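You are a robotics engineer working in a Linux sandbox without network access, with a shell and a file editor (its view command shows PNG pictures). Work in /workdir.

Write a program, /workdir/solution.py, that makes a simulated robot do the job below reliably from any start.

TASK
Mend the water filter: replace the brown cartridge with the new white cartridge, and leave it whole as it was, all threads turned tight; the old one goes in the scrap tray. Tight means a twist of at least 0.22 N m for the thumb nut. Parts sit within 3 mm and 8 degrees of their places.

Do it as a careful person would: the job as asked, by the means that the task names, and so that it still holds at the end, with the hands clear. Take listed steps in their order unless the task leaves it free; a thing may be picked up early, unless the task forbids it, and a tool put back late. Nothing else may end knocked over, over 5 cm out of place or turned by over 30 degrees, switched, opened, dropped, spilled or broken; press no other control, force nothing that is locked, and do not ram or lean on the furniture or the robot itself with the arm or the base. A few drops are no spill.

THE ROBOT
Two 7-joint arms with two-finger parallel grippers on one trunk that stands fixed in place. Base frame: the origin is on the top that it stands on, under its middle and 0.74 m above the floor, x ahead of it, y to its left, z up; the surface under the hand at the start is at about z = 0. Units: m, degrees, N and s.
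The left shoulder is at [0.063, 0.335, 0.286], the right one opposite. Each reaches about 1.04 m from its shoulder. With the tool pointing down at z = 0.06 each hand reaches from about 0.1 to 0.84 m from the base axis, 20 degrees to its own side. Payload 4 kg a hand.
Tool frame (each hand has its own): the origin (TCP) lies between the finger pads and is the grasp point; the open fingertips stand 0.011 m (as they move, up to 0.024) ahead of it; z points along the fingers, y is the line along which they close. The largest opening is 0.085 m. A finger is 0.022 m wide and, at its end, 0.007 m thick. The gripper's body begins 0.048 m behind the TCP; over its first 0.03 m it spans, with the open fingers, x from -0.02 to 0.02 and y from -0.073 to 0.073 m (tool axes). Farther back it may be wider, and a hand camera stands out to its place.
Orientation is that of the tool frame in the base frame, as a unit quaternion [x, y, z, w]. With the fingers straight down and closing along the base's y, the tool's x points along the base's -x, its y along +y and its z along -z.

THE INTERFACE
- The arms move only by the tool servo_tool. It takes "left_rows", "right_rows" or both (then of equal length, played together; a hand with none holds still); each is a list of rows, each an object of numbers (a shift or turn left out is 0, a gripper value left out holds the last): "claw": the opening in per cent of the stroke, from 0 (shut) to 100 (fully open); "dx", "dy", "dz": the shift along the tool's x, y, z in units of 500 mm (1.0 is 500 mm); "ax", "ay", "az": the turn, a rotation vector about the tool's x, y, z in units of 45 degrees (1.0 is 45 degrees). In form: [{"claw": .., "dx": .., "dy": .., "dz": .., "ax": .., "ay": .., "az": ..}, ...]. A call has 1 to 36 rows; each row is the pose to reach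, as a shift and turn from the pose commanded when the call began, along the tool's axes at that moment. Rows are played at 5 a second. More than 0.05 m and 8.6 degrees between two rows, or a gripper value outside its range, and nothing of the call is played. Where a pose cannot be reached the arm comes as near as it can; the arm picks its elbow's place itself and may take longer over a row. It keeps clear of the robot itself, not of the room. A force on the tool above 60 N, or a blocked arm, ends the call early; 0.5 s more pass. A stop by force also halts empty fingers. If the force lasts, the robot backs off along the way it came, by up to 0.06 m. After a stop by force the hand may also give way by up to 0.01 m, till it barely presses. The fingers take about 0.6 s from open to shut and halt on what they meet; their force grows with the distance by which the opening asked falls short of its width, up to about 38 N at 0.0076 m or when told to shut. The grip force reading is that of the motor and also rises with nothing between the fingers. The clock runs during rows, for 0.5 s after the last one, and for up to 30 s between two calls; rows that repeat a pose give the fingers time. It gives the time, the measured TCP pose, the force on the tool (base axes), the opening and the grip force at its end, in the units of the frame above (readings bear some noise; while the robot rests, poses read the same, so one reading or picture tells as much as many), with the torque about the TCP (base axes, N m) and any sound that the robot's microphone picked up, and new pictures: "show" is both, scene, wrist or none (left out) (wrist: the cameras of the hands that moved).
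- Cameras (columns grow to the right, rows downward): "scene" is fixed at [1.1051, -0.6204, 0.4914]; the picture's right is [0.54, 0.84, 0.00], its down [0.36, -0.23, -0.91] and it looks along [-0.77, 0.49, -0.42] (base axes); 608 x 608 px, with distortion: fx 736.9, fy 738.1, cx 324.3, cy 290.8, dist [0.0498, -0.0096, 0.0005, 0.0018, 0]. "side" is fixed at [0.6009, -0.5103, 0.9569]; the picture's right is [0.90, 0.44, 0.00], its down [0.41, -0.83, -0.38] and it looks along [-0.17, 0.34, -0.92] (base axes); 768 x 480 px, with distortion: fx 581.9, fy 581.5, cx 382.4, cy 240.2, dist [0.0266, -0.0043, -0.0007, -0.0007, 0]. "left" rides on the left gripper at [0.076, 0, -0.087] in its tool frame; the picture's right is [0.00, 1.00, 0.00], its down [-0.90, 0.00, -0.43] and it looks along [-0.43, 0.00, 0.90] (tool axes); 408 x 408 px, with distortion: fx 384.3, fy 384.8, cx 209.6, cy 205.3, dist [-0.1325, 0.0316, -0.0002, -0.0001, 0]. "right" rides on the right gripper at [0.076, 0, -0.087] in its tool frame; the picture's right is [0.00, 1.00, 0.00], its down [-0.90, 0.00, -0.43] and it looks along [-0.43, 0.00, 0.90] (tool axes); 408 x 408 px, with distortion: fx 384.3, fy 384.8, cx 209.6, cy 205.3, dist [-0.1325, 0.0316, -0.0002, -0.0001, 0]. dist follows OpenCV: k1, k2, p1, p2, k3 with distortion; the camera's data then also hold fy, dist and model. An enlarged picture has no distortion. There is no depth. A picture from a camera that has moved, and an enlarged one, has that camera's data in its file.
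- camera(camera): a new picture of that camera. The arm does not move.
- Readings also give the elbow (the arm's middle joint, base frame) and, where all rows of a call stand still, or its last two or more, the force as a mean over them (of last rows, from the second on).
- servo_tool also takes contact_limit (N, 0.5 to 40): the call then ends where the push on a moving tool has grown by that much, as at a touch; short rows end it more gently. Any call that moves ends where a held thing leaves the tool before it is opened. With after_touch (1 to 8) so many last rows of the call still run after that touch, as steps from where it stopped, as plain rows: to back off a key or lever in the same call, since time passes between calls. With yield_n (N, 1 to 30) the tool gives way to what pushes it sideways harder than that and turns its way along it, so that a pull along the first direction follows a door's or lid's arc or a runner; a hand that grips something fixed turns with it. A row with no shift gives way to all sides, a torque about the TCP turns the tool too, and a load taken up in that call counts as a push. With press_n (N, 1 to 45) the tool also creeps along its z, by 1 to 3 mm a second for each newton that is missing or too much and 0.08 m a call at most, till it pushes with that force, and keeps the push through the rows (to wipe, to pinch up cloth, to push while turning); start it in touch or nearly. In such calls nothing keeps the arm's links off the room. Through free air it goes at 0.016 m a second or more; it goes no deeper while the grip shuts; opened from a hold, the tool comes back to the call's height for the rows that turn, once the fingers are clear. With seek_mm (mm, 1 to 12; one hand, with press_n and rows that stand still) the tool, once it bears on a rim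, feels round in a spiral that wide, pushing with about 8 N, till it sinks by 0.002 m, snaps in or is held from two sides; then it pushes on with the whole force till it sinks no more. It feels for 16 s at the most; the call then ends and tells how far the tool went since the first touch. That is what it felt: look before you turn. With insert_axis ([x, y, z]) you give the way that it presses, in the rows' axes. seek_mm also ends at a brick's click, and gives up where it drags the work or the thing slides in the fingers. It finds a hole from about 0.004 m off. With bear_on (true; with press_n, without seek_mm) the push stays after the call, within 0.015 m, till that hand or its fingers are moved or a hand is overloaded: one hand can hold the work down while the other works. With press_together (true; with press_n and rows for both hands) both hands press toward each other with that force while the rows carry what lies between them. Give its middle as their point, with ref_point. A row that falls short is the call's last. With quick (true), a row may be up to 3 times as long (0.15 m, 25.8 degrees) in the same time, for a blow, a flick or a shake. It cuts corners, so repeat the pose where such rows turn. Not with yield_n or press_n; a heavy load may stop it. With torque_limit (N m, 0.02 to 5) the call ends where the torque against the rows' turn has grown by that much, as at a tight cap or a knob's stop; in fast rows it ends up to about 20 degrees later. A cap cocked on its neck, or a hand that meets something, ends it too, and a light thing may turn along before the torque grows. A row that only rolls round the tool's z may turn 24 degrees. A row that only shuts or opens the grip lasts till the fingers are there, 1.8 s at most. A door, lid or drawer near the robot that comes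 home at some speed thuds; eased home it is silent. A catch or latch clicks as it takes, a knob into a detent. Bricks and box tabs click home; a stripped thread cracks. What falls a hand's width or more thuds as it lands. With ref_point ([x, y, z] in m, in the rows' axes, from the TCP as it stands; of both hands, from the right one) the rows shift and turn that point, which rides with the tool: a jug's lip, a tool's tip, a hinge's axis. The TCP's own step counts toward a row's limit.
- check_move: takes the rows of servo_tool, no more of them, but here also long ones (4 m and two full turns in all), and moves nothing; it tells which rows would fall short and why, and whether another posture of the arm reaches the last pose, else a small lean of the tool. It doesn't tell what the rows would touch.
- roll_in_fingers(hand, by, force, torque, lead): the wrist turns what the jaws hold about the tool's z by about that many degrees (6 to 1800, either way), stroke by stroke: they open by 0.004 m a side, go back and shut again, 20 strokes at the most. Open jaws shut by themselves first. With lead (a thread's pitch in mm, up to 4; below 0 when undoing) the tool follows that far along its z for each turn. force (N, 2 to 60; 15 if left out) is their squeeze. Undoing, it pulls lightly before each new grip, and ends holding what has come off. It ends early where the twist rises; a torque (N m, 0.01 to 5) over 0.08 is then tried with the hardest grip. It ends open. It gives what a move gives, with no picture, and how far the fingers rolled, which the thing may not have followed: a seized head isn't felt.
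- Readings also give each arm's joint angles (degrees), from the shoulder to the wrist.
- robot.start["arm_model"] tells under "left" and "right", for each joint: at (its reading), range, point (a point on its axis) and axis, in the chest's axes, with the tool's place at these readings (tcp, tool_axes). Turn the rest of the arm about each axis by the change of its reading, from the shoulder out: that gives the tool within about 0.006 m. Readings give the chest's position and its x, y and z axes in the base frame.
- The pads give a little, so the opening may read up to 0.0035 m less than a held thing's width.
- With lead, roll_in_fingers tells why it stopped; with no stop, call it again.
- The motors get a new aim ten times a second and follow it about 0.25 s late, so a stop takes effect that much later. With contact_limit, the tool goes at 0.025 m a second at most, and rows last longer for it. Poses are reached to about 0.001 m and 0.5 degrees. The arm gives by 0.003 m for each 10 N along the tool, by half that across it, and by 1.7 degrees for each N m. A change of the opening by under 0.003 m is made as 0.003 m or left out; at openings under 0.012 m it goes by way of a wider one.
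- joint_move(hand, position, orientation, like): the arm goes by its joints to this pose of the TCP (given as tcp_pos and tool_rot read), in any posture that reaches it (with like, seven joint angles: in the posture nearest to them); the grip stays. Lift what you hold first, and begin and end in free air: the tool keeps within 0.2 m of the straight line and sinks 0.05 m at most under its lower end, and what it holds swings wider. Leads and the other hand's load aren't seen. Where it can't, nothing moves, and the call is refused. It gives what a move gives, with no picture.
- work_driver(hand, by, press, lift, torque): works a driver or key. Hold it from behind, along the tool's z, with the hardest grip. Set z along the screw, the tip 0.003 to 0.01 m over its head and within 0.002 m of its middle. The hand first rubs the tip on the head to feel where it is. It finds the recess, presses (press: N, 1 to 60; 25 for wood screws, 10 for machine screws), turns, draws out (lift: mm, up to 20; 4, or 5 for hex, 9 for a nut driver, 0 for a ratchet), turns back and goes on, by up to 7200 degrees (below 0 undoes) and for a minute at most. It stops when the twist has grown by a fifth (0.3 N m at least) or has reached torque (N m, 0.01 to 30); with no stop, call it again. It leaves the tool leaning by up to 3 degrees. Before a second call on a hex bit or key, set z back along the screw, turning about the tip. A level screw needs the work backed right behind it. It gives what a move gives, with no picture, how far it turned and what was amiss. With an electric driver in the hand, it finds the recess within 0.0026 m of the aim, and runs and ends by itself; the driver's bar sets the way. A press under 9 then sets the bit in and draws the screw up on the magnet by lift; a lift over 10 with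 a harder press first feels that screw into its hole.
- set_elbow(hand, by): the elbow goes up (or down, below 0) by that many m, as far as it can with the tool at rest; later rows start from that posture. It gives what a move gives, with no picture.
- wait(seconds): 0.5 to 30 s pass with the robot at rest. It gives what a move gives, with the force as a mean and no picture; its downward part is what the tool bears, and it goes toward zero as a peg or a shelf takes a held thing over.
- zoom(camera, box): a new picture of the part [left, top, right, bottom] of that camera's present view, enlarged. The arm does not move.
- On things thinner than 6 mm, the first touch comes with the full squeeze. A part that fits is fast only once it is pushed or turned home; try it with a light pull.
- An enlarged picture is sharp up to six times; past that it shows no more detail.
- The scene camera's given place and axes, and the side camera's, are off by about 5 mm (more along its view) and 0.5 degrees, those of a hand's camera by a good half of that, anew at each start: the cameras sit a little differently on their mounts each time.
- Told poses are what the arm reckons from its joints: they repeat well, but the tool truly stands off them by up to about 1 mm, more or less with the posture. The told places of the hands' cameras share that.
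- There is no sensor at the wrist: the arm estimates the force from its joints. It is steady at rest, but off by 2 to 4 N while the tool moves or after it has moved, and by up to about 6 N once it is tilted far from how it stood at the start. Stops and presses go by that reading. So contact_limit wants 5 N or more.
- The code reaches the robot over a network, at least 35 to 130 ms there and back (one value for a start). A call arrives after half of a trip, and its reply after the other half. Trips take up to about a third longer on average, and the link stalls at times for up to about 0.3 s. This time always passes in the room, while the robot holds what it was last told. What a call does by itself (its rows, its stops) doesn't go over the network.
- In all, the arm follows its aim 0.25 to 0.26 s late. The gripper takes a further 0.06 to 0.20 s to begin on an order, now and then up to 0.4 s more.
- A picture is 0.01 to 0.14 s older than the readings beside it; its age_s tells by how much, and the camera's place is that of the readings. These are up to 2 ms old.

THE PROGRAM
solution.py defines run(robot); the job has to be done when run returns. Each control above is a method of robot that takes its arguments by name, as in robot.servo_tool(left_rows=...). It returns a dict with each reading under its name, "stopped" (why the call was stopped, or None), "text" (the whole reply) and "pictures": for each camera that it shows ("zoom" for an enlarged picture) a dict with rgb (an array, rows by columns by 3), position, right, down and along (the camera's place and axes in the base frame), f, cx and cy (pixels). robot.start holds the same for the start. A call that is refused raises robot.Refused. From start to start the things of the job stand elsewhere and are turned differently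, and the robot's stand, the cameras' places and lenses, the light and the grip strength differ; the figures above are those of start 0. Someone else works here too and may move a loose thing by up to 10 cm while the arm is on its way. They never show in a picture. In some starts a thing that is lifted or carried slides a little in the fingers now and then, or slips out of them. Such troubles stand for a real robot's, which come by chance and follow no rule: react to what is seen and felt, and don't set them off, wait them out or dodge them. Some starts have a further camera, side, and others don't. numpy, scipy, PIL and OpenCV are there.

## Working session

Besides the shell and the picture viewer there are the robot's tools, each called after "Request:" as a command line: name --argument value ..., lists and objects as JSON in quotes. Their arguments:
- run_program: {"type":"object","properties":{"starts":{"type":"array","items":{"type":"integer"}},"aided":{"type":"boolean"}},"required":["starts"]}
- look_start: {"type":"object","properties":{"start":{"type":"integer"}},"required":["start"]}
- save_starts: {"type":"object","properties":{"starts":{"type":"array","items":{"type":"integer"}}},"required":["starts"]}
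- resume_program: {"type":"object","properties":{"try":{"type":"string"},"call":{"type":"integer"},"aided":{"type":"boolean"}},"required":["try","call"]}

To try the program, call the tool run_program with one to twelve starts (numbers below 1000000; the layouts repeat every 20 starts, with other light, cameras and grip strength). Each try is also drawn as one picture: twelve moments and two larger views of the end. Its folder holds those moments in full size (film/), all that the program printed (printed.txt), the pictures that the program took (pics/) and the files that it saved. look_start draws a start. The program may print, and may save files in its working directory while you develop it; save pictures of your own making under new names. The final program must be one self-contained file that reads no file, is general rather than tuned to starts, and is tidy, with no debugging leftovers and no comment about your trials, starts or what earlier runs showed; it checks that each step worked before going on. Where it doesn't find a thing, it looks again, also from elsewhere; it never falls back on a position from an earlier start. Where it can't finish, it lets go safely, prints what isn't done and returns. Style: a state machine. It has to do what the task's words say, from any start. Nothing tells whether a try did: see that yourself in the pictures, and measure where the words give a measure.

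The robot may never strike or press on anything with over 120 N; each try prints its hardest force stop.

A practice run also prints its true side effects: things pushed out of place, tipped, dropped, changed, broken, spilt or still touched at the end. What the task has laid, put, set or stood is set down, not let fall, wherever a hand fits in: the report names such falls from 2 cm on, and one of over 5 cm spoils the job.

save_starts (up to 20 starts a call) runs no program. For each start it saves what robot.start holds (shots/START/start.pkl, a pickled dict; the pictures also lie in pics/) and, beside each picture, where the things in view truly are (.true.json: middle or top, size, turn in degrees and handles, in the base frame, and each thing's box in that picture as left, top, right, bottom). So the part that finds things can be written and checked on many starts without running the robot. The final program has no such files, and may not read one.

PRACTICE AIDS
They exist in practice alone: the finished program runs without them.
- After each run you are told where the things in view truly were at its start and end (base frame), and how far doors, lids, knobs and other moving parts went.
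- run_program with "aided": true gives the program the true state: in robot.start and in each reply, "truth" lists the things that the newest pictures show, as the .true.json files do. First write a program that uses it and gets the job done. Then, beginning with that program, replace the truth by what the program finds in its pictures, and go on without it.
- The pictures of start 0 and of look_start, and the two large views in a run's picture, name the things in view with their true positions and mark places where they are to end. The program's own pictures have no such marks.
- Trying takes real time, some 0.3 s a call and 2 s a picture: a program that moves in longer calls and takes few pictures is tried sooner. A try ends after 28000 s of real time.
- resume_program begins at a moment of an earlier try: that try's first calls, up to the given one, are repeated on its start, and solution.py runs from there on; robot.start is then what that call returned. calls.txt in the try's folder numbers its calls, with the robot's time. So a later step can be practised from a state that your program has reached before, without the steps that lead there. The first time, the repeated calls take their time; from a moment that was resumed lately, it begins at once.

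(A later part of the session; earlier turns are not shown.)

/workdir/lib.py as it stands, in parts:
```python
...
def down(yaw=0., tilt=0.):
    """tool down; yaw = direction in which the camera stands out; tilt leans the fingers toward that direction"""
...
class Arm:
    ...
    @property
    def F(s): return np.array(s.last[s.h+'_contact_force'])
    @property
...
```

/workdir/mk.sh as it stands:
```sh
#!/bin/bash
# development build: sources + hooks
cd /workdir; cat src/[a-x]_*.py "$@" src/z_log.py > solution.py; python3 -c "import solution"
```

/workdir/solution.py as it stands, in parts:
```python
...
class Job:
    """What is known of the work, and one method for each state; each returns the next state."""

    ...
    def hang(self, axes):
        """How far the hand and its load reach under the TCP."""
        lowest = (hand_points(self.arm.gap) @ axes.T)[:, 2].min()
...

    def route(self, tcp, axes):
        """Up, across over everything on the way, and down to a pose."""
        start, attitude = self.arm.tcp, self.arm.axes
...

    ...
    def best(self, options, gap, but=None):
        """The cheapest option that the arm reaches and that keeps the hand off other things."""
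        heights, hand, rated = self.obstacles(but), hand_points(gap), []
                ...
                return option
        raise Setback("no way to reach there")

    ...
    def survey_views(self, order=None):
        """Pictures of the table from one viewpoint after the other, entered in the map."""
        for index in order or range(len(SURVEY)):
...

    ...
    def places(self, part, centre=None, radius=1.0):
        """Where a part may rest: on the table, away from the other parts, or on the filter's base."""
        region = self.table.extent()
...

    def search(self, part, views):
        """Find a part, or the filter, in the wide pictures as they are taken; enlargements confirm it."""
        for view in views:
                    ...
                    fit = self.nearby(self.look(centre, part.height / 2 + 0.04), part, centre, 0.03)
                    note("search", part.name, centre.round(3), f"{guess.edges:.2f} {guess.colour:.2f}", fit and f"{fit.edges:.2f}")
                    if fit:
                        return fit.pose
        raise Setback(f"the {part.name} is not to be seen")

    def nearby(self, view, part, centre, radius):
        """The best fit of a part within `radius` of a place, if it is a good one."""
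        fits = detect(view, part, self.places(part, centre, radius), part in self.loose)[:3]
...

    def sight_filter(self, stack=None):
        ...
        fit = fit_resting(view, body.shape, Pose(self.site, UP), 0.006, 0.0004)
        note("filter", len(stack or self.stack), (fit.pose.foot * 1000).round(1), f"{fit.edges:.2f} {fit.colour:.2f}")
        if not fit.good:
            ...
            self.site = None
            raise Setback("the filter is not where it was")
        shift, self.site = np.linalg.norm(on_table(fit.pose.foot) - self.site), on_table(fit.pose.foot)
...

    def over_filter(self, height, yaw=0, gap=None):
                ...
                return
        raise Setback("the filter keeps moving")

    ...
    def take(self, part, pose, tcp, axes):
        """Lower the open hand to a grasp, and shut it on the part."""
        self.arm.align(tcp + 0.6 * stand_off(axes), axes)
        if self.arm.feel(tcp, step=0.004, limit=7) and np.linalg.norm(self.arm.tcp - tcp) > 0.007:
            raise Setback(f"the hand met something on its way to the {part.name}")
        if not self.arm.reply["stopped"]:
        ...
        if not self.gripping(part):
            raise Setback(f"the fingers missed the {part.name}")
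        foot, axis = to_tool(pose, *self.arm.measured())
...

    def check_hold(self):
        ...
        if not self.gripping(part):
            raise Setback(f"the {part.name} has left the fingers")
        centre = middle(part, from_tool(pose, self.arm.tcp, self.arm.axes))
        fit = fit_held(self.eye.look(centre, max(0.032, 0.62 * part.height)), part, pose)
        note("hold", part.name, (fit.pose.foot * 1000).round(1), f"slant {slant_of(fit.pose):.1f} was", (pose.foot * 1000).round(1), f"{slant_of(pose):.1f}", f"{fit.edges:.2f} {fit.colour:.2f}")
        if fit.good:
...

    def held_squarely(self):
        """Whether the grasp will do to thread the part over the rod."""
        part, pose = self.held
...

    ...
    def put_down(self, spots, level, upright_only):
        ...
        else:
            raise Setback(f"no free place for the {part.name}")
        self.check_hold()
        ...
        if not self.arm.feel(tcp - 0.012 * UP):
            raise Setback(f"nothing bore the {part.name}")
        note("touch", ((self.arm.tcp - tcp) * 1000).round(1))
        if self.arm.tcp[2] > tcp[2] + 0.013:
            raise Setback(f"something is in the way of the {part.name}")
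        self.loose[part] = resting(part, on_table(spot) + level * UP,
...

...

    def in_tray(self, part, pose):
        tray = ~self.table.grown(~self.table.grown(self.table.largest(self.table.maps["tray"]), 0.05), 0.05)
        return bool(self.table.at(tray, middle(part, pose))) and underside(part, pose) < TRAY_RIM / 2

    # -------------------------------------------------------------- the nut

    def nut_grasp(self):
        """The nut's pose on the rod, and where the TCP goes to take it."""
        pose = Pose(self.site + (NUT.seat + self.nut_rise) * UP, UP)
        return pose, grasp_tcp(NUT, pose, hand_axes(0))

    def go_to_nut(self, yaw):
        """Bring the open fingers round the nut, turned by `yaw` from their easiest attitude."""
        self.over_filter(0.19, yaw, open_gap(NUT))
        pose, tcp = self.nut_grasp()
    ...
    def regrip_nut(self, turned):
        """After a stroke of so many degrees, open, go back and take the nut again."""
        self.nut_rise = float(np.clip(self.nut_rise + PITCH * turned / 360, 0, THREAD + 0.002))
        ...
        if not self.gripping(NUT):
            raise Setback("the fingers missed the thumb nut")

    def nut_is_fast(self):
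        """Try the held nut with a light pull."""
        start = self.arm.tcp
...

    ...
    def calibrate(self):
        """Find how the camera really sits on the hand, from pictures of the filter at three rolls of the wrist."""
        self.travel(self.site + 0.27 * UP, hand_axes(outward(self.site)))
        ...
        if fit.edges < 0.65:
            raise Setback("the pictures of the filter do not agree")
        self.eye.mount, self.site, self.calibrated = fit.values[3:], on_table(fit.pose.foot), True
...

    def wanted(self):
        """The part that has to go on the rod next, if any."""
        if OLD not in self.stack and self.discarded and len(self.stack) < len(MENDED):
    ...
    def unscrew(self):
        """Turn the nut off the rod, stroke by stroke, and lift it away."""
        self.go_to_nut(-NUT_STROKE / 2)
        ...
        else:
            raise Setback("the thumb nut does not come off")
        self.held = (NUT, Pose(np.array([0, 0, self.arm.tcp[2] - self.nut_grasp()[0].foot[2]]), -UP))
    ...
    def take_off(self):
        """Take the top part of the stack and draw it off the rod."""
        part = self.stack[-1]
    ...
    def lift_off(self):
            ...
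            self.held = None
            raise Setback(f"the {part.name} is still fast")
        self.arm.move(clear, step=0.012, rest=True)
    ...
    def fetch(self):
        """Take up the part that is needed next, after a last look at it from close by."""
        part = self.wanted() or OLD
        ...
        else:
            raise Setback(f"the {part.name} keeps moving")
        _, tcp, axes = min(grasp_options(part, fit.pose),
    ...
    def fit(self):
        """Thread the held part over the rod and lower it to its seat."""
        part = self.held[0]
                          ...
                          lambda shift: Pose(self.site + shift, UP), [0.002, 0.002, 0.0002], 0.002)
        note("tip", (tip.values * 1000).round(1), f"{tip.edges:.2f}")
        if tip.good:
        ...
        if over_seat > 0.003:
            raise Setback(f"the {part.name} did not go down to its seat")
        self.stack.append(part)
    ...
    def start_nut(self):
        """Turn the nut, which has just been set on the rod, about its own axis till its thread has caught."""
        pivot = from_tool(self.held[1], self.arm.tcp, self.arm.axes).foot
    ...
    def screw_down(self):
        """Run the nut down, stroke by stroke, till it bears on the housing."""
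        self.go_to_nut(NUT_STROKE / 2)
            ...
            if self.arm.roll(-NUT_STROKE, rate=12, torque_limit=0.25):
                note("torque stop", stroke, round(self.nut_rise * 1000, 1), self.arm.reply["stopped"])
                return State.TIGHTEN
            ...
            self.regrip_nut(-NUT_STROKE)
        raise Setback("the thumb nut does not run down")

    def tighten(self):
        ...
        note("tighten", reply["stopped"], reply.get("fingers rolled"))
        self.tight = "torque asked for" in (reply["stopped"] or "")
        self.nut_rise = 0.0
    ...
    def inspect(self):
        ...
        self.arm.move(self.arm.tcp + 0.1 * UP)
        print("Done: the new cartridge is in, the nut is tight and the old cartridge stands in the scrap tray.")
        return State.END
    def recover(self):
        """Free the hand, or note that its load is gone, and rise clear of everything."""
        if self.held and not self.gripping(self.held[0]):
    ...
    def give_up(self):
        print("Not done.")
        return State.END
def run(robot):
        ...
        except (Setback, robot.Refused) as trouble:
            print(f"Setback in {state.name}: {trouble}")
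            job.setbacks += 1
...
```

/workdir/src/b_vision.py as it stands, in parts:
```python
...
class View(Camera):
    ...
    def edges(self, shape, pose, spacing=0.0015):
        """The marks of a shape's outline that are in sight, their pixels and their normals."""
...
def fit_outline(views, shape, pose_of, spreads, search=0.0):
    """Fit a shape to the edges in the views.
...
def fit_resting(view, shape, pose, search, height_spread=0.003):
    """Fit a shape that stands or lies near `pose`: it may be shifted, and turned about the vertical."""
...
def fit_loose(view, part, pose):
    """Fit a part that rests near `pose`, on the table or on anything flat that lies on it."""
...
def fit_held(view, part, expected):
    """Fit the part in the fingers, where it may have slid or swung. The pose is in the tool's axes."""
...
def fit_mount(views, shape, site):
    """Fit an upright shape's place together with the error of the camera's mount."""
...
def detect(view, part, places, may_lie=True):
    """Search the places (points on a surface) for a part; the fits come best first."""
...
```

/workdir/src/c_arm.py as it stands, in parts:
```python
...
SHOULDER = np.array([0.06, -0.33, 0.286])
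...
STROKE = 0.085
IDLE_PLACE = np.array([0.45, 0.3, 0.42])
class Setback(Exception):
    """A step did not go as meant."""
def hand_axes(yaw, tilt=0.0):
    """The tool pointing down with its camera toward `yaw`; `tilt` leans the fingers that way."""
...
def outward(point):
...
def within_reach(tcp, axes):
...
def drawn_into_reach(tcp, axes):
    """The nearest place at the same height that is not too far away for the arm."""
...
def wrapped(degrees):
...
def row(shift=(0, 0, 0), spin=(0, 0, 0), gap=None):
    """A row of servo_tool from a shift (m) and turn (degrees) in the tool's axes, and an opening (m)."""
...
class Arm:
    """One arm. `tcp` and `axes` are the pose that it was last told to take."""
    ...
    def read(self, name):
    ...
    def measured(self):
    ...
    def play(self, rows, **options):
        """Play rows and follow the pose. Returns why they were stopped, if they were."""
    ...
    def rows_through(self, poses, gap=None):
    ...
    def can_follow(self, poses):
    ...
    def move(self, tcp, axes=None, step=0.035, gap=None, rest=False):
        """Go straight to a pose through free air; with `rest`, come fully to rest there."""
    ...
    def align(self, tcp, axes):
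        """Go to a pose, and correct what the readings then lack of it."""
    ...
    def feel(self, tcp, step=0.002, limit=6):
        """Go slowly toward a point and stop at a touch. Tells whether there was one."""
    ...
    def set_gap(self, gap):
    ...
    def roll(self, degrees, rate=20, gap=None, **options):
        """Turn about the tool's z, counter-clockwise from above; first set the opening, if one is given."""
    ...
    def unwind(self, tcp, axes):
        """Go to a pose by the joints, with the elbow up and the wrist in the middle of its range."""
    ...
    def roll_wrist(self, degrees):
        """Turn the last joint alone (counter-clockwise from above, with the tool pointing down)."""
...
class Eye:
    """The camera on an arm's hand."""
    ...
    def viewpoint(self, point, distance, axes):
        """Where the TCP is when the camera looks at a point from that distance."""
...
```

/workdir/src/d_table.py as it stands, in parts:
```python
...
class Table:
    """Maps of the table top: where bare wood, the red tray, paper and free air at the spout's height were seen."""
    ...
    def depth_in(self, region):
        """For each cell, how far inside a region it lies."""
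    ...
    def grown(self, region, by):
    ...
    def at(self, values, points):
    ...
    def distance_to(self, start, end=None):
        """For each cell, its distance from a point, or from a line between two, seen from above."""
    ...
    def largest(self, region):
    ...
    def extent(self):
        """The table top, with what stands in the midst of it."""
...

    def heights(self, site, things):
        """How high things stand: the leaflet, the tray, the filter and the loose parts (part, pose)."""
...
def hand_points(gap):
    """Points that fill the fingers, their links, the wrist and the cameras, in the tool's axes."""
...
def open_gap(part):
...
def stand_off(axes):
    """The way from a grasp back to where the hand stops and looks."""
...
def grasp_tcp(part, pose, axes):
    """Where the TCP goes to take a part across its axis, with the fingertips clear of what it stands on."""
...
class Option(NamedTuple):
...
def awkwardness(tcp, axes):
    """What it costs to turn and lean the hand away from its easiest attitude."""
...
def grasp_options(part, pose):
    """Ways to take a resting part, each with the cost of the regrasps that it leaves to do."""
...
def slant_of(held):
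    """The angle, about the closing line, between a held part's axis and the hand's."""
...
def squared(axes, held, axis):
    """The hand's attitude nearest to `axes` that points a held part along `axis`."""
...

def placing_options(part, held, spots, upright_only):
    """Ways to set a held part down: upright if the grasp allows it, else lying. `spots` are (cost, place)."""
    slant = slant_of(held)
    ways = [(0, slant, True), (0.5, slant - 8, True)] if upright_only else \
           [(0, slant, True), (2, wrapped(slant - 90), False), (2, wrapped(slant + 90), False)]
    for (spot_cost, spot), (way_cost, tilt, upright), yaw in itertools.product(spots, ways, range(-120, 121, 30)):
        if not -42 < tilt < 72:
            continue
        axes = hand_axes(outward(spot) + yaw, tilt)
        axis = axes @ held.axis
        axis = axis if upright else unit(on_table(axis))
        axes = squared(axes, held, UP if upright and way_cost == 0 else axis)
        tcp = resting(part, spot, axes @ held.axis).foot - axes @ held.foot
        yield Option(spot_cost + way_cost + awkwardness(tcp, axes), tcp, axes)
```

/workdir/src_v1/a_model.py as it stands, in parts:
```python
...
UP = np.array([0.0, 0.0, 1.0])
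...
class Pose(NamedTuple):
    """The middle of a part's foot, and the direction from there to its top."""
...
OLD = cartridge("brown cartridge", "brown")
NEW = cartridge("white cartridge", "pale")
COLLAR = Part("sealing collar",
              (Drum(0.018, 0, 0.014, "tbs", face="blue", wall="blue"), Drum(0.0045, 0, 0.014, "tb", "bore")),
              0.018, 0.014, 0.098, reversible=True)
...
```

View /workdir/pics/m.png

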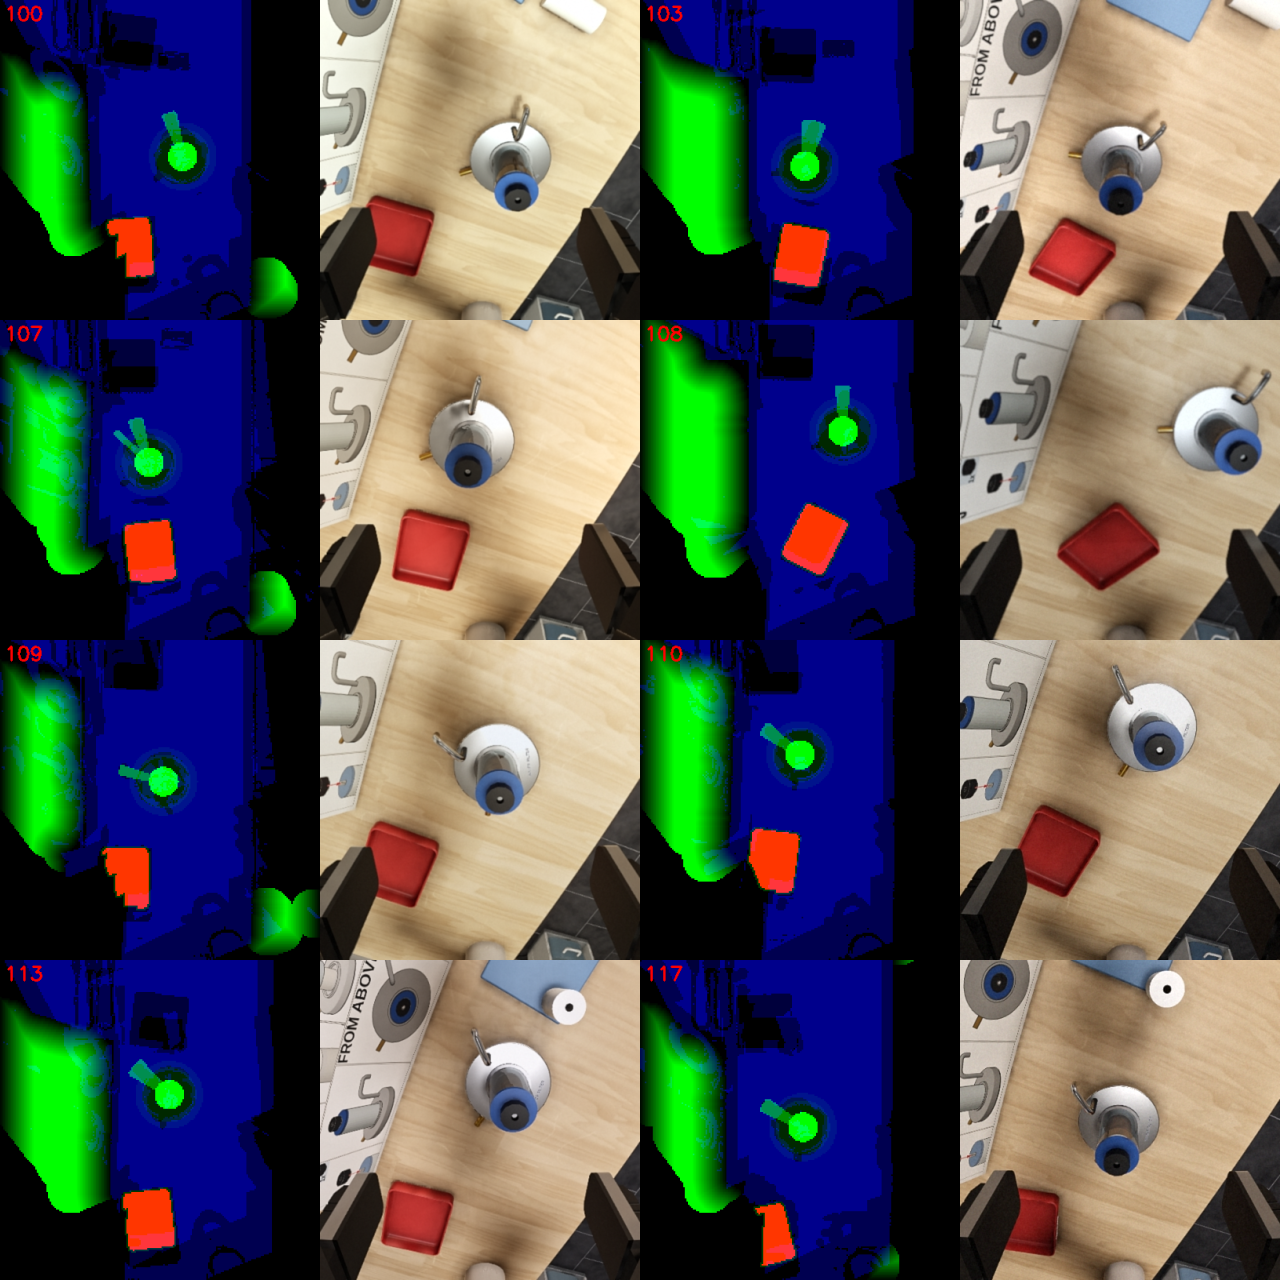

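```bash
cd /workdir && cat > src/e_job.py <<'E'
# ------------------------------------------------------------------ the job

AS_FOUND = [OLD, COLLAR, HOUSING, NUT]
MENDED = [NEW, COLLAR, HOUSING, NUT]
THREAD = 0.008                  # how far the nut rises before it is free
NUT_STROKE = 120                # degrees; a whole number of the nut's flats
TIGHT = 0.38                    # N m; well over the twist asked for, and too little to turn the base
MOST_STEPS, MOST_SETBACKS = 120, 20

# Where the hand camera looks, from how far and with what tilt of the tool. The first three cover the table.
SURVEY = (((0.72, -0.17), 0.55, 50), ((0.42, -0.18), 0.5, 0), ((0.27, -0.13), 0.42, 0), ((0.45, -0.18), 0.55, 55),
          ((0.72, -0.17), 0.42, 15), ((0.55, -0.3), 0.45, 5), ((0.85, -0.1), 0.5, 55))


class State(Enum):
    MAKE_ROOM = auto()
    SURVEY = auto()
    CALIBRATE = auto()
    CHOOSE = auto()
    UNSCREW = auto()
    TAKE_OFF = auto()
    FIND = auto()
    FETCH = auto()
    PARK = auto()
    DISCARD = auto()
    FIT = auto()
    START_NUT = auto()
    SCREW_DOWN = auto()
    TIGHTEN = auto()
    INSPECT = auto()
    RECOVER = auto()
    GIVE_UP = auto()
    END = auto()


def note(*words):
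    pass


class Job:
    """What is known of the work, and one method for each state; each returns the next state."""

    def __init__(self, robot):
        self.robot = robot
        self.arm = Arm(robot, "right")
        self.eye = Eye(self.arm)
        self.table = Table()
        self.site = None                # where the filter's axis meets the table
        self.stack = list(AS_FOUND)     # the parts on the rod, from the bottom up
        self.loose = {NEW: None}        # the pose of each part off the rod, or None if it has to be looked for
        self.held = None                # the part in the hand and its pose in the tool's axes
        self.lost_at = None             # where the hand was when a part went missing
        self.nut_rise = 0.0             # how far the nut stands over its seat
        self.calibrated = self.discarded = self.tight = False

    # -------------------------------------------------------------- moving about

    def obstacles(self, but=None):
        return self.table.heights(self.site, [(p, pose) for p, pose in self.loose.items() if pose and p != but])

    def hang(self, axes):
        """How far the hand and its load reach under the TCP."""
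        lowest = (hand_points(self.arm.gap) @ axes.T)[:, 2].min()
        if self.held:
            lowest = min(lowest, underside(self.held[0], from_tool(self.held[1], np.zeros(3), axes)))
        return -lowest

    def route(self, tcp, axes):
        """Up, across over everything on the way, and down to a pose."""
        start, attitude = self.arm.tcp, self.arm.axes
        turning = np.degrees(Rotation.from_matrix(attitude.T @ axes).magnitude())
        near = self.table.distance_to(start, tcp) < (0.05 if turning < 30 else 0.12)
        level = self.obstacles()[near].max(initial=0) + max(self.hang(attitude), self.hang(axes)) + 0.015
        over = [(drawn_into_reach(on_table(point) + max(point[2], level) * UP, facing), facing)
                for point, facing in ((start, attitude), (tcp, axes))]
        return over + [(tcp, axes)]

    def travel(self, tcp, axes, gap=None):
        if np.linalg.norm(tcp - self.arm.tcp) > 0.02 or angle_between(axes[:, 0], self.arm.axes[:, 0]) > 15:
            for point, facing in self.route(tcp, axes)[:-1]:
                if min(np.linalg.norm(point - self.arm.tcp), np.linalg.norm(point - tcp)) > 0.002:
                    self.arm.move(point, facing, gap=gap)
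        self.arm.move(tcp, axes, gap=gap, rest=True)

    def best(self, options, gap, but=None):
        """The cheapest option that the arm reaches and that keeps the hand off other things."""
        heights, hand, rated = self.obstacles(but), hand_points(gap), []
        for cost, tcp, axes in options:
            if within_reach(tcp, axes) and within_reach(tcp + stand_off(axes), axes):
                points = tcp + hand @ axes.T
                overlap = np.maximum(self.table.at(heights, points) - points[:, 2], 0)
                rated.append(Option(cost + 30 * overlap.max() + 2 * overlap.sum(), tcp, axes))
        for option in sorted(rated, key=lambda option: option.cost)[:25]:
            _, tcp, axes = option
            if self.arm.can_follow(self.route(tcp + stand_off(axes), axes) + [(tcp, axes)]):
                note("option", round(option.cost, 2), tcp.round(3), "yaw", round(bearing(axes[:, 0])), "z", axes[:, 2].round(2))
                return option
        raise Setback("no way to reach there")

    # -------------------------------------------------------------- looking

    def look(self, point=None, radius=None):
        return self.eye.look(point, radius, self.held)

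    def views_from(self, viewpoints):
        """Pictures of the table from one viewpoint after the other, entered in the map."""
        for place, distance, tilt in viewpoints:
            axes = hand_axes(outward(on_table(place)), tilt)
            tcp = drawn_into_reach(self.eye.viewpoint(on_table(place), distance, axes), axes)
            self.travel(tcp, axes, None if self.held else STROKE)
            view = self.look()
            self.table.note(view)
            yield view

    def map_table(self):
        """Map the table afresh."""
        views = list(self.views_from(SURVEY[:3]))
        self.table = Table()
        for view in views:
            self.table.note(view)
        return views

    def places(self, part, centre=None, radius=1.0):
        """Where a part may rest: on the table, away from the other parts, or on the filter's base."""
        region = self.table.extent()
        if centre is not None:
            region = (region | (self.table.distance_to(centre) < 0.02)) & (self.table.distance_to(centre) < radius)
        for other, pose in self.loose.items():
            if pose and other != part:
                region &= self.table.distance_to(middle(other, pose)) > other.radius + 0.005
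        levels = np.full(region.shape, 0.003)
        if part in self.loose and self.site is not None:
            region &= self.table.distance_to(self.site) > 0.015
            levels[self.table.distance_to(self.site) < BASE_RADIUS] = BASE_TOP
        return self.table.grid[region] + levels[region][:, None] * UP

    def search(self, part, views):
        """Find a part, or the filter, in the wide pictures as they are taken; enlargements confirm it."""
        doubtful = []
        for view in views:
            for guess in detect(view, part, self.places(part), part in self.loose)[:3]:
                if guess.score > 0.4:
                    centre = middle(part, guess.pose)
                    fit = self.nearby(self.look(centre, part.height / 2 + 0.04), part, centre, 0.03)
                    note("search", part.name, centre.round(3), f"{guess.edges:.2f} {guess.colour:.2f}", fit and f"{fit.edges:.2f}")
                    if fit and fit.edges > (0.8 if part in self.loose else 0.55):
                        return fit.pose
                    doubtful += [fit] if fit else []
        if not doubtful:
            raise Setback(f"the {part.name} is not to be seen")
        return max(doubtful, key=lambda fit: fit.score).pose

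    def nearby(self, view, part, centre, radius):
        """The best fit of a part within `radius` of a place, if it is a good one."""
        fits = detect(view, part, self.places(part, centre, radius), part in self.loose)[:3]
        if part in self.loose:
            fits = [fit_loose(view, part, fit.pose) for fit in fits]
        return max((fit for fit in fits if fit.good), key=lambda fit: fit.score, default=None)

    def sight_filter(self):
        """Look for the filter from where the hand is, and update its site. Tells whether it has stayed put."""
        body = assembly(self.stack, self.nut_rise)
        fit = fit_resting(self.look(self.site + 0.09 * UP, 0.07), body.shape, Pose(self.site, UP), 0.006, 0.0004)
        note("filter", len(self.stack), (fit.pose.foot * 1000).round(1), f"{fit.edges:.2f} {fit.colour:.2f}")
        if not fit.good:
            fit = self.nearby(self.look(), body, self.site, 0.13)
        if not fit:
            self.site = None
            raise Setback("the filter is not where it was")
        stayed, self.site = np.linalg.norm(on_table(fit.pose.foot) - self.site) < 0.008, on_table(fit.pose.foot)
        if not stayed:
            self.table.note(self.look(), replace=True)
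        return stayed

    def over_filter(self, hand_pose, gap=None):
        """Bring the hand to `hand_pose()`, which depends on the filter's site, wherever the filter now stands."""
        for _ in range(3):
            self.travel(*hand_pose(), gap)
            if self.sight_filter():
                return
        raise Setback("the filter keeps moving")

    def above_rod(self, height, yaw=0):
        return self.site + height * UP, hand_axes(outward(self.site) + yaw)

    def seen_on_rod(self, part):
        """Whether a part is seen in its place on top of the stack."""
        self.travel(*self.above_rod(0.2), STROKE)
        seat = self.site + (part.seat + self.nut_rise * (part == NUT)) * UP
        shape = tuple(drum._replace(edges=drum.edges.replace("b", "")) for drum in part.shape if drum.face)
        fit = fit_outline([self.look(self.site + 0.11 * UP, 0.05)], shape, lambda shift: Pose(seat + shift, UP),
                          [0.002] * 3, 0.004)
        note("on rod", part.name, (fit.values * 1000).round(1), f"{fit.edges:.2f} {fit.colour:.2f}")
        return fit.good and np.linalg.norm(fit.values) < 0.006

    # -------------------------------------------------------------- holding

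    def gripping(self, part):
        return -0.005 < self.arm.gap - 2 * part.radius < 0.003

    def take(self, part, pose, tcp, axes):
        """Lower the open hand to a grasp, and shut it on the part."""
        self.arm.align(tcp + 0.6 * stand_off(axes), axes)
        if not self.arm.feel(tcp, step=0.004, limit=7):
            self.arm.align(tcp, axes)
        elif np.linalg.norm(self.arm.tcp - tcp) > 0.007:
            raise Setback(f"the hand met something on its way to the {part.name}")
        self.arm.set_gap(0)
        if not self.gripping(part):
            raise Setback(f"the fingers missed the {part.name}")
        foot, axis = to_tool(pose, *self.arm.measured())
        if part.reversible and axis[2] > 0.1:
            foot, axis = foot + part.height * axis, -axis
        self.held = (part, Pose(foot * [1, 0, 1], unit(axis * [1, 0, 1])))

    def check_hold(self):
        """See how the part now sits in the fingers. Tells whether that could be made out."""
        part, pose = self.held
        if not self.gripping(part):
            raise Setback(f"the {part.name} has left the fingers")
        centre = middle(part, from_tool(pose, self.arm.tcp, self.arm.axes))
        fit = fit_held(self.eye.look(centre, max(0.032, 0.62 * part.height)), part, pose)
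        note("hold", part.name, (fit.pose.foot * 1000).round(1), f"slant {slant_of(fit.pose):.1f} was", (pose.foot * 1000).round(1), f"{slant_of(pose):.1f}", f"{fit.edges:.2f}")
        if fit.edges > 0.7:
            self.held = (part, fit.pose)
        return fit.edges > 0.7

    def held_squarely(self):
        """Whether the grasp will do to thread the part over the rod."""
        part, pose = self.held
        top = pose.foot + part.height * pose.axis
        return abs(slant_of(pose)) < (4 if part == NUT else 12) and abs(top[0]) < (0.003 if part == NUT else 0.008)

    def let_go(self, part):
        self.held = None
        self.arm.set_gap(open_gap(part))
        self.arm.move(self.arm.tcp + stand_off(self.arm.axes), step=0.012, rest=True)

    def put_down(self, merits, level, may_lie):
        """Set the held part down on a good place of the map that `merits()` gives, after a fresh look at it."""
        for _ in range(5):
            if not np.isfinite(merits()).any():
                self.map_table()
            part, held = self.held
            spots = [(cost, place + level * UP) for cost, place in self.table.best_spots(merits())]
            _, tcp, axes = self.best(placing_options(part, held, spots, may_lie), open_gap(part))
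            planned = from_tool(held, tcp, axes)
            self.travel(drawn_into_reach(tcp + stand_off(axes), axes), axes)
            self.table.note(self.look(), replace=True)
            if np.isfinite(self.table.at(merits(slack=0.005), middle(part, planned))):
                break
        else:
            raise Setback(f"no free place for the {part.name}")
        self.check_hold()
        axes = squared(axes, self.held[1], planned.axis)
        tcp = planned.foot - axes @ self.held[1].foot
        self.arm.move(tcp + 0.016 * UP, axes, step=0.015)
        if not self.arm.feel(tcp - 0.012 * UP):
            raise Setback(f"nothing bore the {part.name}")
        note("touch", ((self.arm.tcp - tcp) * 1000).round(1))
        if self.arm.tcp[2] > tcp[2] + 0.013:
            raise Setback(f"something is in the way of the {part.name}")
        self.loose[part] = resting(part, on_table(middle(part, planned)) + level * UP,
                                   UP if planned.axis[2] > 0.6 else planned.axis)
        self.let_go(part)

    def table_merits(self, slack=0.0):
        """Rate bare wood near the filter, with room for the hand all round, where the hand can point straight down."""
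        bare = self.table.grown(self.table.depth_in(self.table.maps["wood"]) > 0.006, 0.01)
        room = self.table.depth_in(bare & (self.obstacles() == 0))
        inland = np.minimum(self.table.depth_in(self.table.extent()), 0.12)
        merit = 12 * np.minimum(room, 0.075) + 4 * inland - 1.5 * self.table.distance_to(self.site)
        handy = abs(self.table.distance_to(SHOULDER) - 0.47) < 0.18 + slack
        return np.where(handy & (room > 0.04 - 2 * slack), merit, -np.inf)

    def tray_merits(self, slack=0.0):
        room = self.table.depth_in(self.table.maps["tray"])
        return np.where(room > 0.033 - slack, 20 * room, -np.inf)

    # -------------------------------------------------------------- the rod and the nut

    def threading(self, height, back=0.0):
        """The hand's pose that holds the part upright with its foot at that height, over the rod or short of it."""
        axes = squared(hand_axes(outward(self.site)), self.held[1], UP)
        return self.site + height * UP - back * heading(outward(self.site)) - axes @ self.held[1].foot, axes

    def sight_rod(self):
        """With the held part just short of the rod, see exactly where the rod's end is."""
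        self.over_filter(lambda: self.threading(ROD_TOP + 0.016, back=self.held[0].radius + 0.014))
        tip = fit_outline([self.look(self.site + ROD_TOP * UP, 0.02)], ROD_TIP,
                          lambda shift: Pose(self.site + shift, UP), [0.002, 0.002, 0.0002], 0.002)
        note("tip", (tip.values * 1000).round(1), f"{tip.edges:.2f}")
        if tip.good:
            self.site = on_table(tip.pose.foot)

    def lower_on_rod(self, seat):
        """Lower the held part till it bears on something, slowly where it may. Tells whether that is its seat."""
        part = self.held[0]
        entry = ROD_TOP - part.shape[0].low * (part == HOUSING)
        for height, step in ((entry + 0.004, 0.004), (entry - 0.014, 0.0015), (seat + 0.006, 0.004), (seat - 0.008, 0.0015)):
            drop = from_tool(self.held[1], self.arm.tcp, self.arm.axes).foot[2] - max(height, seat - 0.008)
            if drop > 0.002 and self.arm.feel(self.arm.tcp - drop * UP, step):
                break
        self.check_hold()
        foot = from_tool(self.held[1], *self.arm.measured()).foot
        note("seat", part.name, ((foot - self.site - seat * UP) * 1000).round(1), self.arm.read("contact_force"), self.arm.reply["stopped"])
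        return foot[2] < seat + 0.003

    def nut_grasp(self):
        """The nut's pose on the rod, and where the TCP goes to take it."""
        pose = Pose(self.site + (NUT.seat + self.nut_rise) * UP, UP)
        return pose, grasp_tcp(NUT, pose, hand_axes(0))

    def go_to_nut(self, yaw):
        """Take hold of the nut on the rod, with the hand turned by `yaw` from its easiest attitude."""
        self.over_filter(lambda: self.above_rod(0.19, yaw), open_gap(NUT))
        pose, tcp = self.nut_grasp()
        self.take(NUT, pose, tcp, hand_axes(outward(self.site) + yaw))
        self.held = None

    def regrip_nut(self, turned):
        """After a stroke of so many degrees, open, go back and take the nut again."""
        self.nut_rise = float(np.clip(self.nut_rise + PITCH * turned / 360, 0, THREAD + 0.002))
        if self.arm.roll(-turned, gap=open_gap(NUT)):
            raise Setback(self.arm.reply["stopped"])
        self.arm.move(on_table(self.arm.tcp) + self.nut_grasp()[1][2] * UP, gap=0)
        self.arm.set_gap(0)
        if not self.gripping(NUT):
            raise Setback("the fingers missed the thumb nut")

    def nut_is_fast(self):
        """Try the held nut with a light pull."""
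        start = self.arm.tcp
        self.arm.move(start, rest=True)
        before = self.arm.read("contact_force")[2]
        self.arm.move(start + 0.003 * UP, rest=True)
        pull = before - self.arm.read("contact_force")[2]
        note("pull", round(pull, 1), round(self.nut_rise * 1000, 1))
        self.arm.move(start)
        return pull > 4

    def lift_off(self):
        """Draw the held part off the rod."""
        part, pose = self.held
        if self.arm.feel(self.arm.tcp + 0.008 * UP, limit=9):
            self.held = None
            raise Setback(f"the {part.name} is still fast")
        self.arm.move(on_table(self.arm.tcp) + (ROD_TOP + 0.015 + pose.foot[2]) * UP, step=0.012, rest=True)
        self.stack.remove(part)
        self.check_hold()

    def wanted(self):
        """The part that has to go on the rod next, if any."""
        if OLD not in self.stack and self.discarded and len(self.stack) < len(MENDED):
            return MENDED[len(self.stack)]
        return None

    # -------------------------------------------------------------- the states

    def make_room(self):
        """Move the idle hand aside, and bring the working arm into an easy posture."""
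        idle = Arm(self.robot, "left")
        idle.move(idle.tcp + 0.06 * UP)
        idle.move(IDLE_PLACE)
        place, distance, tilt = SURVEY[0]
        axes = hand_axes(outward(on_table(place)), tilt)
        self.arm.unwind(self.eye.viewpoint(on_table(place), distance, axes), axes)
        return State.SURVEY

    def survey(self):
        """Map the table and find the filter."""
        views = self.map_table()
        self.eye.wood_tint = float(np.mean([view.wood_tint for view in views]))
        body = assembly(self.stack, self.nut_rise)
        self.site = on_table(self.search(body, self.views_from(SURVEY[1:] + SURVEY[:1])).foot)
        return State.CHOOSE

    def calibrate(self):
        """Find how the camera really sits on the hand, from pictures of the filter at three rolls of the wrist."""
        self.over_filter(lambda: self.above_rod(0.27))
        views = [self.look(self.site + 0.07 * UP, 0.09)]
        self.arm.move(self.site + 0.19 * UP, rest=True)
        for degrees in (0, 115, -230):
            if degrees:
                self.arm.roll_wrist(degrees)
                self.arm.move(self.arm.tcp, rest=True)
            views.append(self.look(self.site + NUT.seat * UP, 0.05))
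        self.arm.roll_wrist(115)
        fit = fit_mount(views, assembly(self.stack).shape, self.site)
        note("mount", (fit.pose.foot * 1000).round(1), (fit.values[3:6] * 1000).round(1), np.degrees(fit.values[6:]).round(2), f"{fit.edges:.2f}")
        if fit.edges < 0.65:
            raise Setback("the pictures of the filter do not agree")
        self.eye.mount, self.site, self.calibrated = fit.values[3:], on_table(fit.pose.foot), True
        return State.CHOOSE

    def choose(self):
        """Decide from what is known what has to be done next."""
        if self.site is None:
            return State.SURVEY
        if not self.calibrated:
            return State.CALIBRATE
        if self.held:
            if self.held_squarely() and self.held[0] in (OLD, self.wanted()):
                return State.DISCARD if self.held[0] == OLD else State.FIT
            return State.PARK
        if None in self.loose.values():
            return State.FIND
        if OLD in self.stack:
            return State.UNSCREW if NUT in self.stack else State.TAKE_OFF
        if self.stack != MENDED or not self.discarded:
            return State.FETCH
        return State.INSPECT if self.tight else State.SCREW_DOWN

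    def unscrew(self):
        """Turn the nut off the rod, stroke by stroke, and lift it away."""
        self.go_to_nut(-NUT_STROKE / 2)
        if self.nut_rise == 0:
            self.arm.move(self.arm.tcp - 0.002 * UP)
        for _ in range(36):
            if self.arm.roll(NUT_STROKE):
                raise Setback(self.arm.reply["stopped"])
            if self.nut_rise > 0.8 * THREAD and not self.nut_is_fast():
                break
            self.regrip_nut(NUT_STROKE)
        else:
            raise Setback("the thumb nut does not come off")
        self.held = (NUT, Pose(np.array([0, 0, self.arm.tcp[2] - self.nut_grasp()[0].foot[2]]), -UP))
        self.lift_off()
        return State.CHOOSE

    def take_off(self):
        """Take the top part of the stack and draw it off the rod."""
        part = self.stack[-1]
        self.over_filter(lambda: self.above_rod(0.18), open_gap(part))
        pose, axes = Pose(self.site + part.seat * UP, UP), hand_axes(outward(self.site))
        self.take(part, pose, grasp_tcp(part, pose, axes), axes)
        self.lift_off()
        return State.CHOOSE

    def find(self):
        """Look for a part whose place is not known: on the rod, where it went missing, and all over the table."""
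        part = next(part for part, pose in self.loose.items() if pose is None)
        viewpoints = SURVEY
        if self.lost_at is not None:
            below = [seated.seat for seated in self.stack] == [seated.seat for seated in MENDED if seated.seat <= part.seat and seated.shape != part.shape][:len(self.stack)]
            if np.linalg.norm(on_table(self.lost_at) - self.site) < 0.02 and self.seen_on_rod(part):
                self.stack.append(part)
                del self.loose[part]
                return State.CHOOSE
            viewpoints = ((self.lost_at[:2], 0.38, 0),) + SURVEY
        self.loose[part], self.lost_at = self.search(part, self.views_from(viewpoints)), None
        if part == OLD:
            self.discarded = self.table.in_tray(OLD, self.loose[OLD])
        return State.CHOOSE

    def fetch(self):
        """Take up the part that is needed next, after a last look at it from close by."""
        part = self.wanted() or OLD
        for _ in range(4):
            pose = self.loose[part]
            _, tcp, axes = self.best(grasp_options(part, pose), open_gap(part), but=part)
            self.travel(tcp + stand_off(axes), axes, open_gap(part))
            fit = fit_loose(self.look(middle(part, pose), part.height / 2 + 0.03), part, pose)
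            note("loose", part.name, (middle(part, fit.pose) * 1000).round(1), fit.pose.axis.round(2), f"{fit.edges:.2f} {fit.colour:.2f}")
            if not fit.good:
                fit = self.nearby(self.look(), part, middle(part, pose), 0.13)
            if not fit:
                self.loose[part], self.lost_at = None, tcp
                raise Setback(f"the {part.name} is not where it was")
            self.loose[part] = fit.pose
            if (np.linalg.norm(middle(part, fit.pose) - middle(part, pose)) < 0.012
                    and angle_between(fit.pose.axis, pose.axis) < 8):
                break
        else:
            raise Setback(f"the {part.name} keeps moving")
        _, tcp, axes = min(grasp_options(part, fit.pose),
                           key=lambda option: Rotation.from_matrix(option.axes.T @ axes).magnitude())
        self.take(part, fit.pose, tcp, axes)
        del self.loose[part]
        self.arm.move(drawn_into_reach(self.arm.tcp + 0.025 * UP, axes), step=0.01, rest=True)
        self.check_hold()
        return State.CHOOSE

    def park(self):
        """Set the held part down on the table, for later or to take it afresh."""
        self.put_down(self.table_merits, 0.0, may_lie=True)
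        return State.CHOOSE

    def discard(self):
        """Stand the old cartridge in the scrap tray."""
        self.put_down(self.tray_merits, TRAY_FLOOR, may_lie=False)
        self.discarded = True
        return State.CHOOSE

    def fit(self):
        """Thread the held part over the rod and lower it to its seat."""
        part = self.held[0]
        self.sight_rod()
        if not self.check_hold() or not self.held_squarely():
            return State.PARK
        self.arm.move(*self.threading(ROD_TOP + 0.012))
        self.arm.align(*self.threading(ROD_TOP + 0.005))
        for _ in range(3):
            if self.lower_on_rod(part.seat + THREAD * (part == NUT)):
                break
            self.arm.play([row()] * 5, press_n=8, seek_mm=3)
            note("seek", self.arm.reply["text"][:300])
        else:
            raise Setback(f"the {part.name} did not go down to its seat")
        if part == NUT:
            return State.START_NUT
        self.stack.append(part)
        self.let_go(part)
        if not self.seen_on_rod(part):
            self.loose[self.stack.pop()], self.lost_at = None, self.site
            raise Setback(f"the {part.name} is not on its seat")
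        return State.CHOOSE

    def start_nut(self):
        """Turn the nut, which has just been set on the rod, about its own axis till its thread has caught."""
        pivot = from_tool(self.held[1], self.arm.tcp, self.arm.axes).foot
        self.nut_rise, self.held = THREAD, None
        self.stack.append(NUT)
        for degrees in (100, -200):
            swings = [turn(UP, a) for a in np.linspace(0, degrees, 26)[1:]]
            self.arm.play(self.arm.rows_through([(pivot + s @ (self.arm.tcp - pivot), s @ self.arm.axes) for s in swings]))
            note("start", degrees, self.arm.read("tcp_pos"), self.arm.read("contact_force"), self.arm.reply["stopped"])
        self.nut_is_fast()
        self.let_go(NUT)
        return State.CHOOSE

    def screw_down(self):
        """Run the nut down, stroke by stroke, till it bears on the housing."""
        self.go_to_nut(NUT_STROKE / 2)
        for stroke in range(30):
            if self.arm.roll(-NUT_STROKE, rate=12, torque_limit=0.25):
                note("torque stop", stroke, round(self.nut_rise * 1000, 1), self.arm.reply["stopped"])
                return State.TIGHTEN
            if stroke < 4:
                self.nut_is_fast()
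            self.regrip_nut(-NUT_STROKE)
        raise Setback("the thumb nut does not run down")

    def tighten(self):
        reply = self.robot.roll_in_fingers(hand="right", by=40, force=38, torque=TIGHT, lead=1000 * PITCH)
        self.arm.reply = reply
        self.arm.tcp, self.arm.axes = self.arm.measured()
        note("tighten", reply["stopped"], reply["text"][:200])
        self.tight = "torque asked for" in (reply["stopped"] or "")
        self.nut_rise = 0.0
        self.let_go(NUT)
        return State.CHOOSE

    def inspect(self):
        self.over_filter(lambda: self.above_rod(0.2), STROKE)
        self.seen_on_rod(NUT)
        self.arm.move(self.arm.tcp + 0.1 * UP)
        print("Done: the new cartridge is in, the nut is tight and the old cartridge stands in the scrap tray.")
        return State.END

    def recover(self):
        """Free the hand, or note that its load is gone, and rise clear of everything."""
        if self.held and not self.gripping(self.held[0]):
            part, self.held = self.held[0], None
            self.loose[part], self.lost_at = None, self.arm.tcp
            self.stack = [seated for seated in self.stack if seated != part]
        if not self.held and self.arm.gap > 0.01:
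            self.arm.set_gap(self.arm.gap + 0.012)
        rise = max(0.03, 0.16 + self.hang(self.arm.axes) - self.arm.tcp[2]) if self.arm.tcp[2] < 0.3 else 0.0
        self.arm.move(drawn_into_reach(self.arm.tcp + rise * UP, self.arm.axes), step=0.012, rest=True)
        if self.held and self.held[0] in self.stack:
            self.stack.remove(self.held[0])
        return State.CHOOSE

    def give_up(self):
        print("Not done.")
        return State.END


def run(robot):
    job, state = Job(robot), State.MAKE_ROOM
    steps = setbacks = 0
    while state is not State.END:
        steps += state is not State.CHOOSE
        if steps > MOST_STEPS or setbacks > MOST_SETBACKS:
            job.give_up()
            return
        try:
            state = getattr(job, state.name.lower())()
        except (Setback, robot.Refused) as trouble:
            print(f"Setback in {state.name}: {trouble}")
            setbacks, state = setbacks + 1, State.RECOVER
E
python3 - <<'E'
def sub(path, old, new, count=1):
    s=open(path).read()
    assert old in s, (path, old[:60])
    open(path,'w').write(s.replace(old,new,count))
sub('/workdir/src/e_job.py', '''            below = [seated.seat for seated in self.stack] == [seated.seat for seated in MENDED if seated.seat <= part.seat and seated.shape != part.shape][:len(self.stack)]\n''','')
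sub('/workdir/src/d_table.py','''    def heights(self, site, things):''','''    def in_tray(self, part, pose):
        tray = ~self.grown(~self.grown(self.largest(self.maps["tray"]), 0.05), 0.05)
        return bool(self.at(tray, middle(part, pose))) and underside(part, pose) < TRAY_RIM / 2

    def best_spots(self, merits):
        """(cost, place) for the best places on a map of merits, spread over all that has merit."""
        spacing, spots = max(0.012, self.CELL * np.sqrt(np.isfinite(merits).sum()) / 6), []
        while len(spots) < 12 and np.isfinite(merits).any():
            cell = np.unravel_index(merits.argmax(), merits.shape)
            spots.append((-merits[cell], self.grid[cell]))
            merits = np.where(self.distance_to(self.grid[cell]) < spacing, -np.inf, merits)
        return spots

    def heights(self, site, things):''')
sub('/workdir/src/d_table.py','''def placing_options(part, held, spots, upright_only):
    """Ways to set a held part down: upright if the grasp allows it, else lying. `spots` are (cost, place)."""
    slant = slant_of(held)
    ways = [(0, slant, True), (0.5, slant - 8, True)] if upright_only else \\
           [(0, slant, True), (2, wrapped(slant - 90), False), (2, wrapped(slant + 90), False)]
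    for (spot_cost, spot), (way_cost, tilt, upright), yaw in itertools.product(spots, ways, range(-120, 121, 30)):
        if not -42 < tilt < 72:
            continue
        axes = hand_axes(outward(spot) + yaw, tilt)
        axis = axes @ held.axis
        axis = axis if upright else unit(on_table(axis))
        axes = squared(axes, held, UP if upright and way_cost == 0 else axis)
        tcp = resting(part, spot, axes @ held.axis).foot - axes @ held.foot
        yield Option(spot_cost + way_cost + awkwardness(tcp, axes), tcp, axes)
''','''def placing_options(part, held, spots, may_lie):
    """Ways to set a held part down: upright, all but upright, or lying. `spots` are (cost, place)."""
    ways = [(0, 0), (1, -8)] + [(3, -90), (3, 90)] * may_lie
    for (spot_cost, spot), (way_cost, lean), yaw in itertools.product(spots, ways, range(-120, 121, 30)):
        tilt = wrapped(slant_of(held) + lean)
        if -42 < tilt < 72:
            axis = -hand_axes(outward(spot) + yaw, lean)[:, 2]
            axes = squared(hand_axes(outward(spot) + yaw, tilt), held, axis)
            tcp = resting(part, spot, axis).foot - axes @ held.foot
            yield Option(spot_cost + way_cost + awkwardness(tcp, axes), tcp, axes)
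''')
E
cat > src/z_log.py <<'E'


# ---- development hooks (not part of the final program)
import pickle, traceback, base64, zlib
LOG = []
NOTE = {'time': 0.0}
TIME_LIMIT = globals().get('TIME_LIMIT', 1300)
_look = Eye.look
def _logged_look(self, point=None, radius=None, load=None):
    v = _look(self, point, radius, load)
    names = [f.name for f in traceback.extract_stack()[-4:-1]]
    data = {k: x for k, x in v.data.items() if k != 'rgb'}
    data['png'] = cv2.imencode('.png', np.asarray(v.data['rgb']))[1]
    with open('log.pkl', 'ab') as f:
        pickle.dump(dict(tag='/'.join(names), pic=data, hand=v.hand, mount=self.mount.copy(), tint=self.wood_tint, time=self.arm.reply['time'],
                    load=v.load and (v.load[0].name, tuple(v.load[1])), point=point, truth=NOTE.get('truth')), f)
    LOG.append(1)
    return v
Eye.look = _logged_look
class _Stop(BaseException): pass
class _Spy:
    def __init__(self, robot): self._r = robot
    def __getattr__(self, name):
        f = getattr(self._r, name)
        if not callable(f) or name == 'Refused': return f
        def g(**k):
            if NOTE['time'] > TIME_LIMIT or NOTE.get('calls', 0) > 2500: raise _Stop()
            NOTE['calls'] = NOTE.get('calls', 0) + 1
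            r = f(**k)
            if r.get('truth'): NOTE['truth'] = r['truth']
            if r.get('time') is not None: NOTE['time'] = r['time']
            if name != 'check_move': NOTE['moves'] = NOTE.get('moves', 0) + 1
            if r.get('stopped') and 'as much as was asked' not in r['stopped']: note('   stopped:', r['stopped'][:110])
            return r
        return g
_PARTS = {p.name: p for p in (OLD, NEW, COLLAR, HOUSING, NUT)}
def _dump(job):
    plain = {k: v for k, v in job.__dict__.items() if k not in ('robot', 'arm', 'eye', 'table', 'stack', 'loose', 'held')}
    lens = {k: v for k, v in job.eye.lens.items() if k != 'rgb'}
    return dict(plain=plain, stack=[p.name for p in job.stack], loose={p.name: q and tuple(q) for p, q in job.loose.items()},
                held=job.held and (job.held[0].name, tuple(job.held[1])), maps=job.table.maps, arm=(job.arm.tcp, job.arm.axes),
                eye=(job.eye.mount, job.eye.wood_tint, job.eye.offset, job.eye.attitude, lens), reply={k: v for k, v in job.arm.reply.items() if k.startswith('right_') or k in ('time', 'stopped')})
def _restore(robot, d):
    job = object.__new__(Job); job.__dict__.update(d['plain']); job.robot = robot
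    job.arm = object.__new__(Arm); job.arm.robot, job.arm.side, job.arm.reply = robot, 'right', d['reply']; job.arm.tcp, job.arm.axes = d['arm']
    job.eye = object.__new__(Eye); job.eye.arm = job.arm
    job.eye.mount, job.eye.wood_tint, job.eye.offset, job.eye.attitude, job.eye.lens = d['eye']; job.eye.lens['rgb'] = np.zeros((408, 408, 3))
    job.table = Table(); job.table.maps = d['maps']
    job.stack = [_PARTS[n] for n in d['stack']]; job.loose = {_PARTS[n]: q and Pose(*q) for n, q in d['loose'].items()}
    job.held = d['held'] and (_PARTS[d['held'][0]], Pose(*d['held'][1]))
    return job
def _hook(state):
    method = getattr(Job, state.name.lower())
    def hooked(self):
        note(f"[{NOTE['time']:.0f}] {state.name} call {NOTE.get('moves', 0)}")
        with open('states.pkl', 'ab') as f:
            pickle.dump((NOTE.get('moves', 0), state.name, base64.b64encode(zlib.compress(pickle.dumps(_dump(self))))), f)
        return method(self)
    setattr(Job, state.name.lower(), hooked)
for _s in State:
    if _s not in (State.CHOOSE, State.END): _hook(_s)
_run = run
def run(robot):
    global Job
    spy = _Spy(robot)
    if 'RESUME' in globals():
        NOTE['moves'] = RESUME[0]
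        job = _restore(spy, pickle.loads(zlib.decompress(base64.b64decode(RESUME[2]))))
        job.make_room = lambda: State[RESUME[1]]
        Job = lambda robot: job
    try:
        _run(spy)
    except _Stop:
        print('DEV STOP')


def note(*words):
    with open('notes.txt', 'a') as f:
        print(*words, f'#{len(LOG)}', file=f)
_print = print
def print(*words, **k):
    if 'file' not in k: note(*words)
    _print(*words, **k)
np.set_printoptions(suppress=True)
MOST_SETBACKS = globals().get('DEV_SETBACKS', 6)
MOST_STEPS = 60
E
cat > resume.py <<'E'
# usage: resume.py run_dir call  -> writes x_resume.py
import sys,pickle
f=open(f'runs/{sys.argv[1]}/states.pkl','rb')
while True:
    s=pickle.load(f)
    if s[0]==int(sys.argv[2]): break
open('x_resume.py','w').write(f'\nRESUME = {s!r}\n'); print(s[:2])
E
./mk.sh; grep -c . runs/013_start129/calls.txt; cut -d' ' -f4 runs/013_start129/calls.txt | sort | uniq -c
```

```text
1236
     54 camera
     78 check_move
      4 joint_move
    874 servo_tool
    226 zoom
```

```bash
cd /workdir && sed -i "s/            if name != 'check_move': NOTE\['moves'\]/            NOTE['moves']/" src/z_log.py && grep -n "moves'\] =" src/z_log.py && ./mk.sh
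```

```text
32:            NOTE['moves'] = NOTE.get('moves', 0) + 1
67:        NOTE['moves'] = RESUME[0]
```

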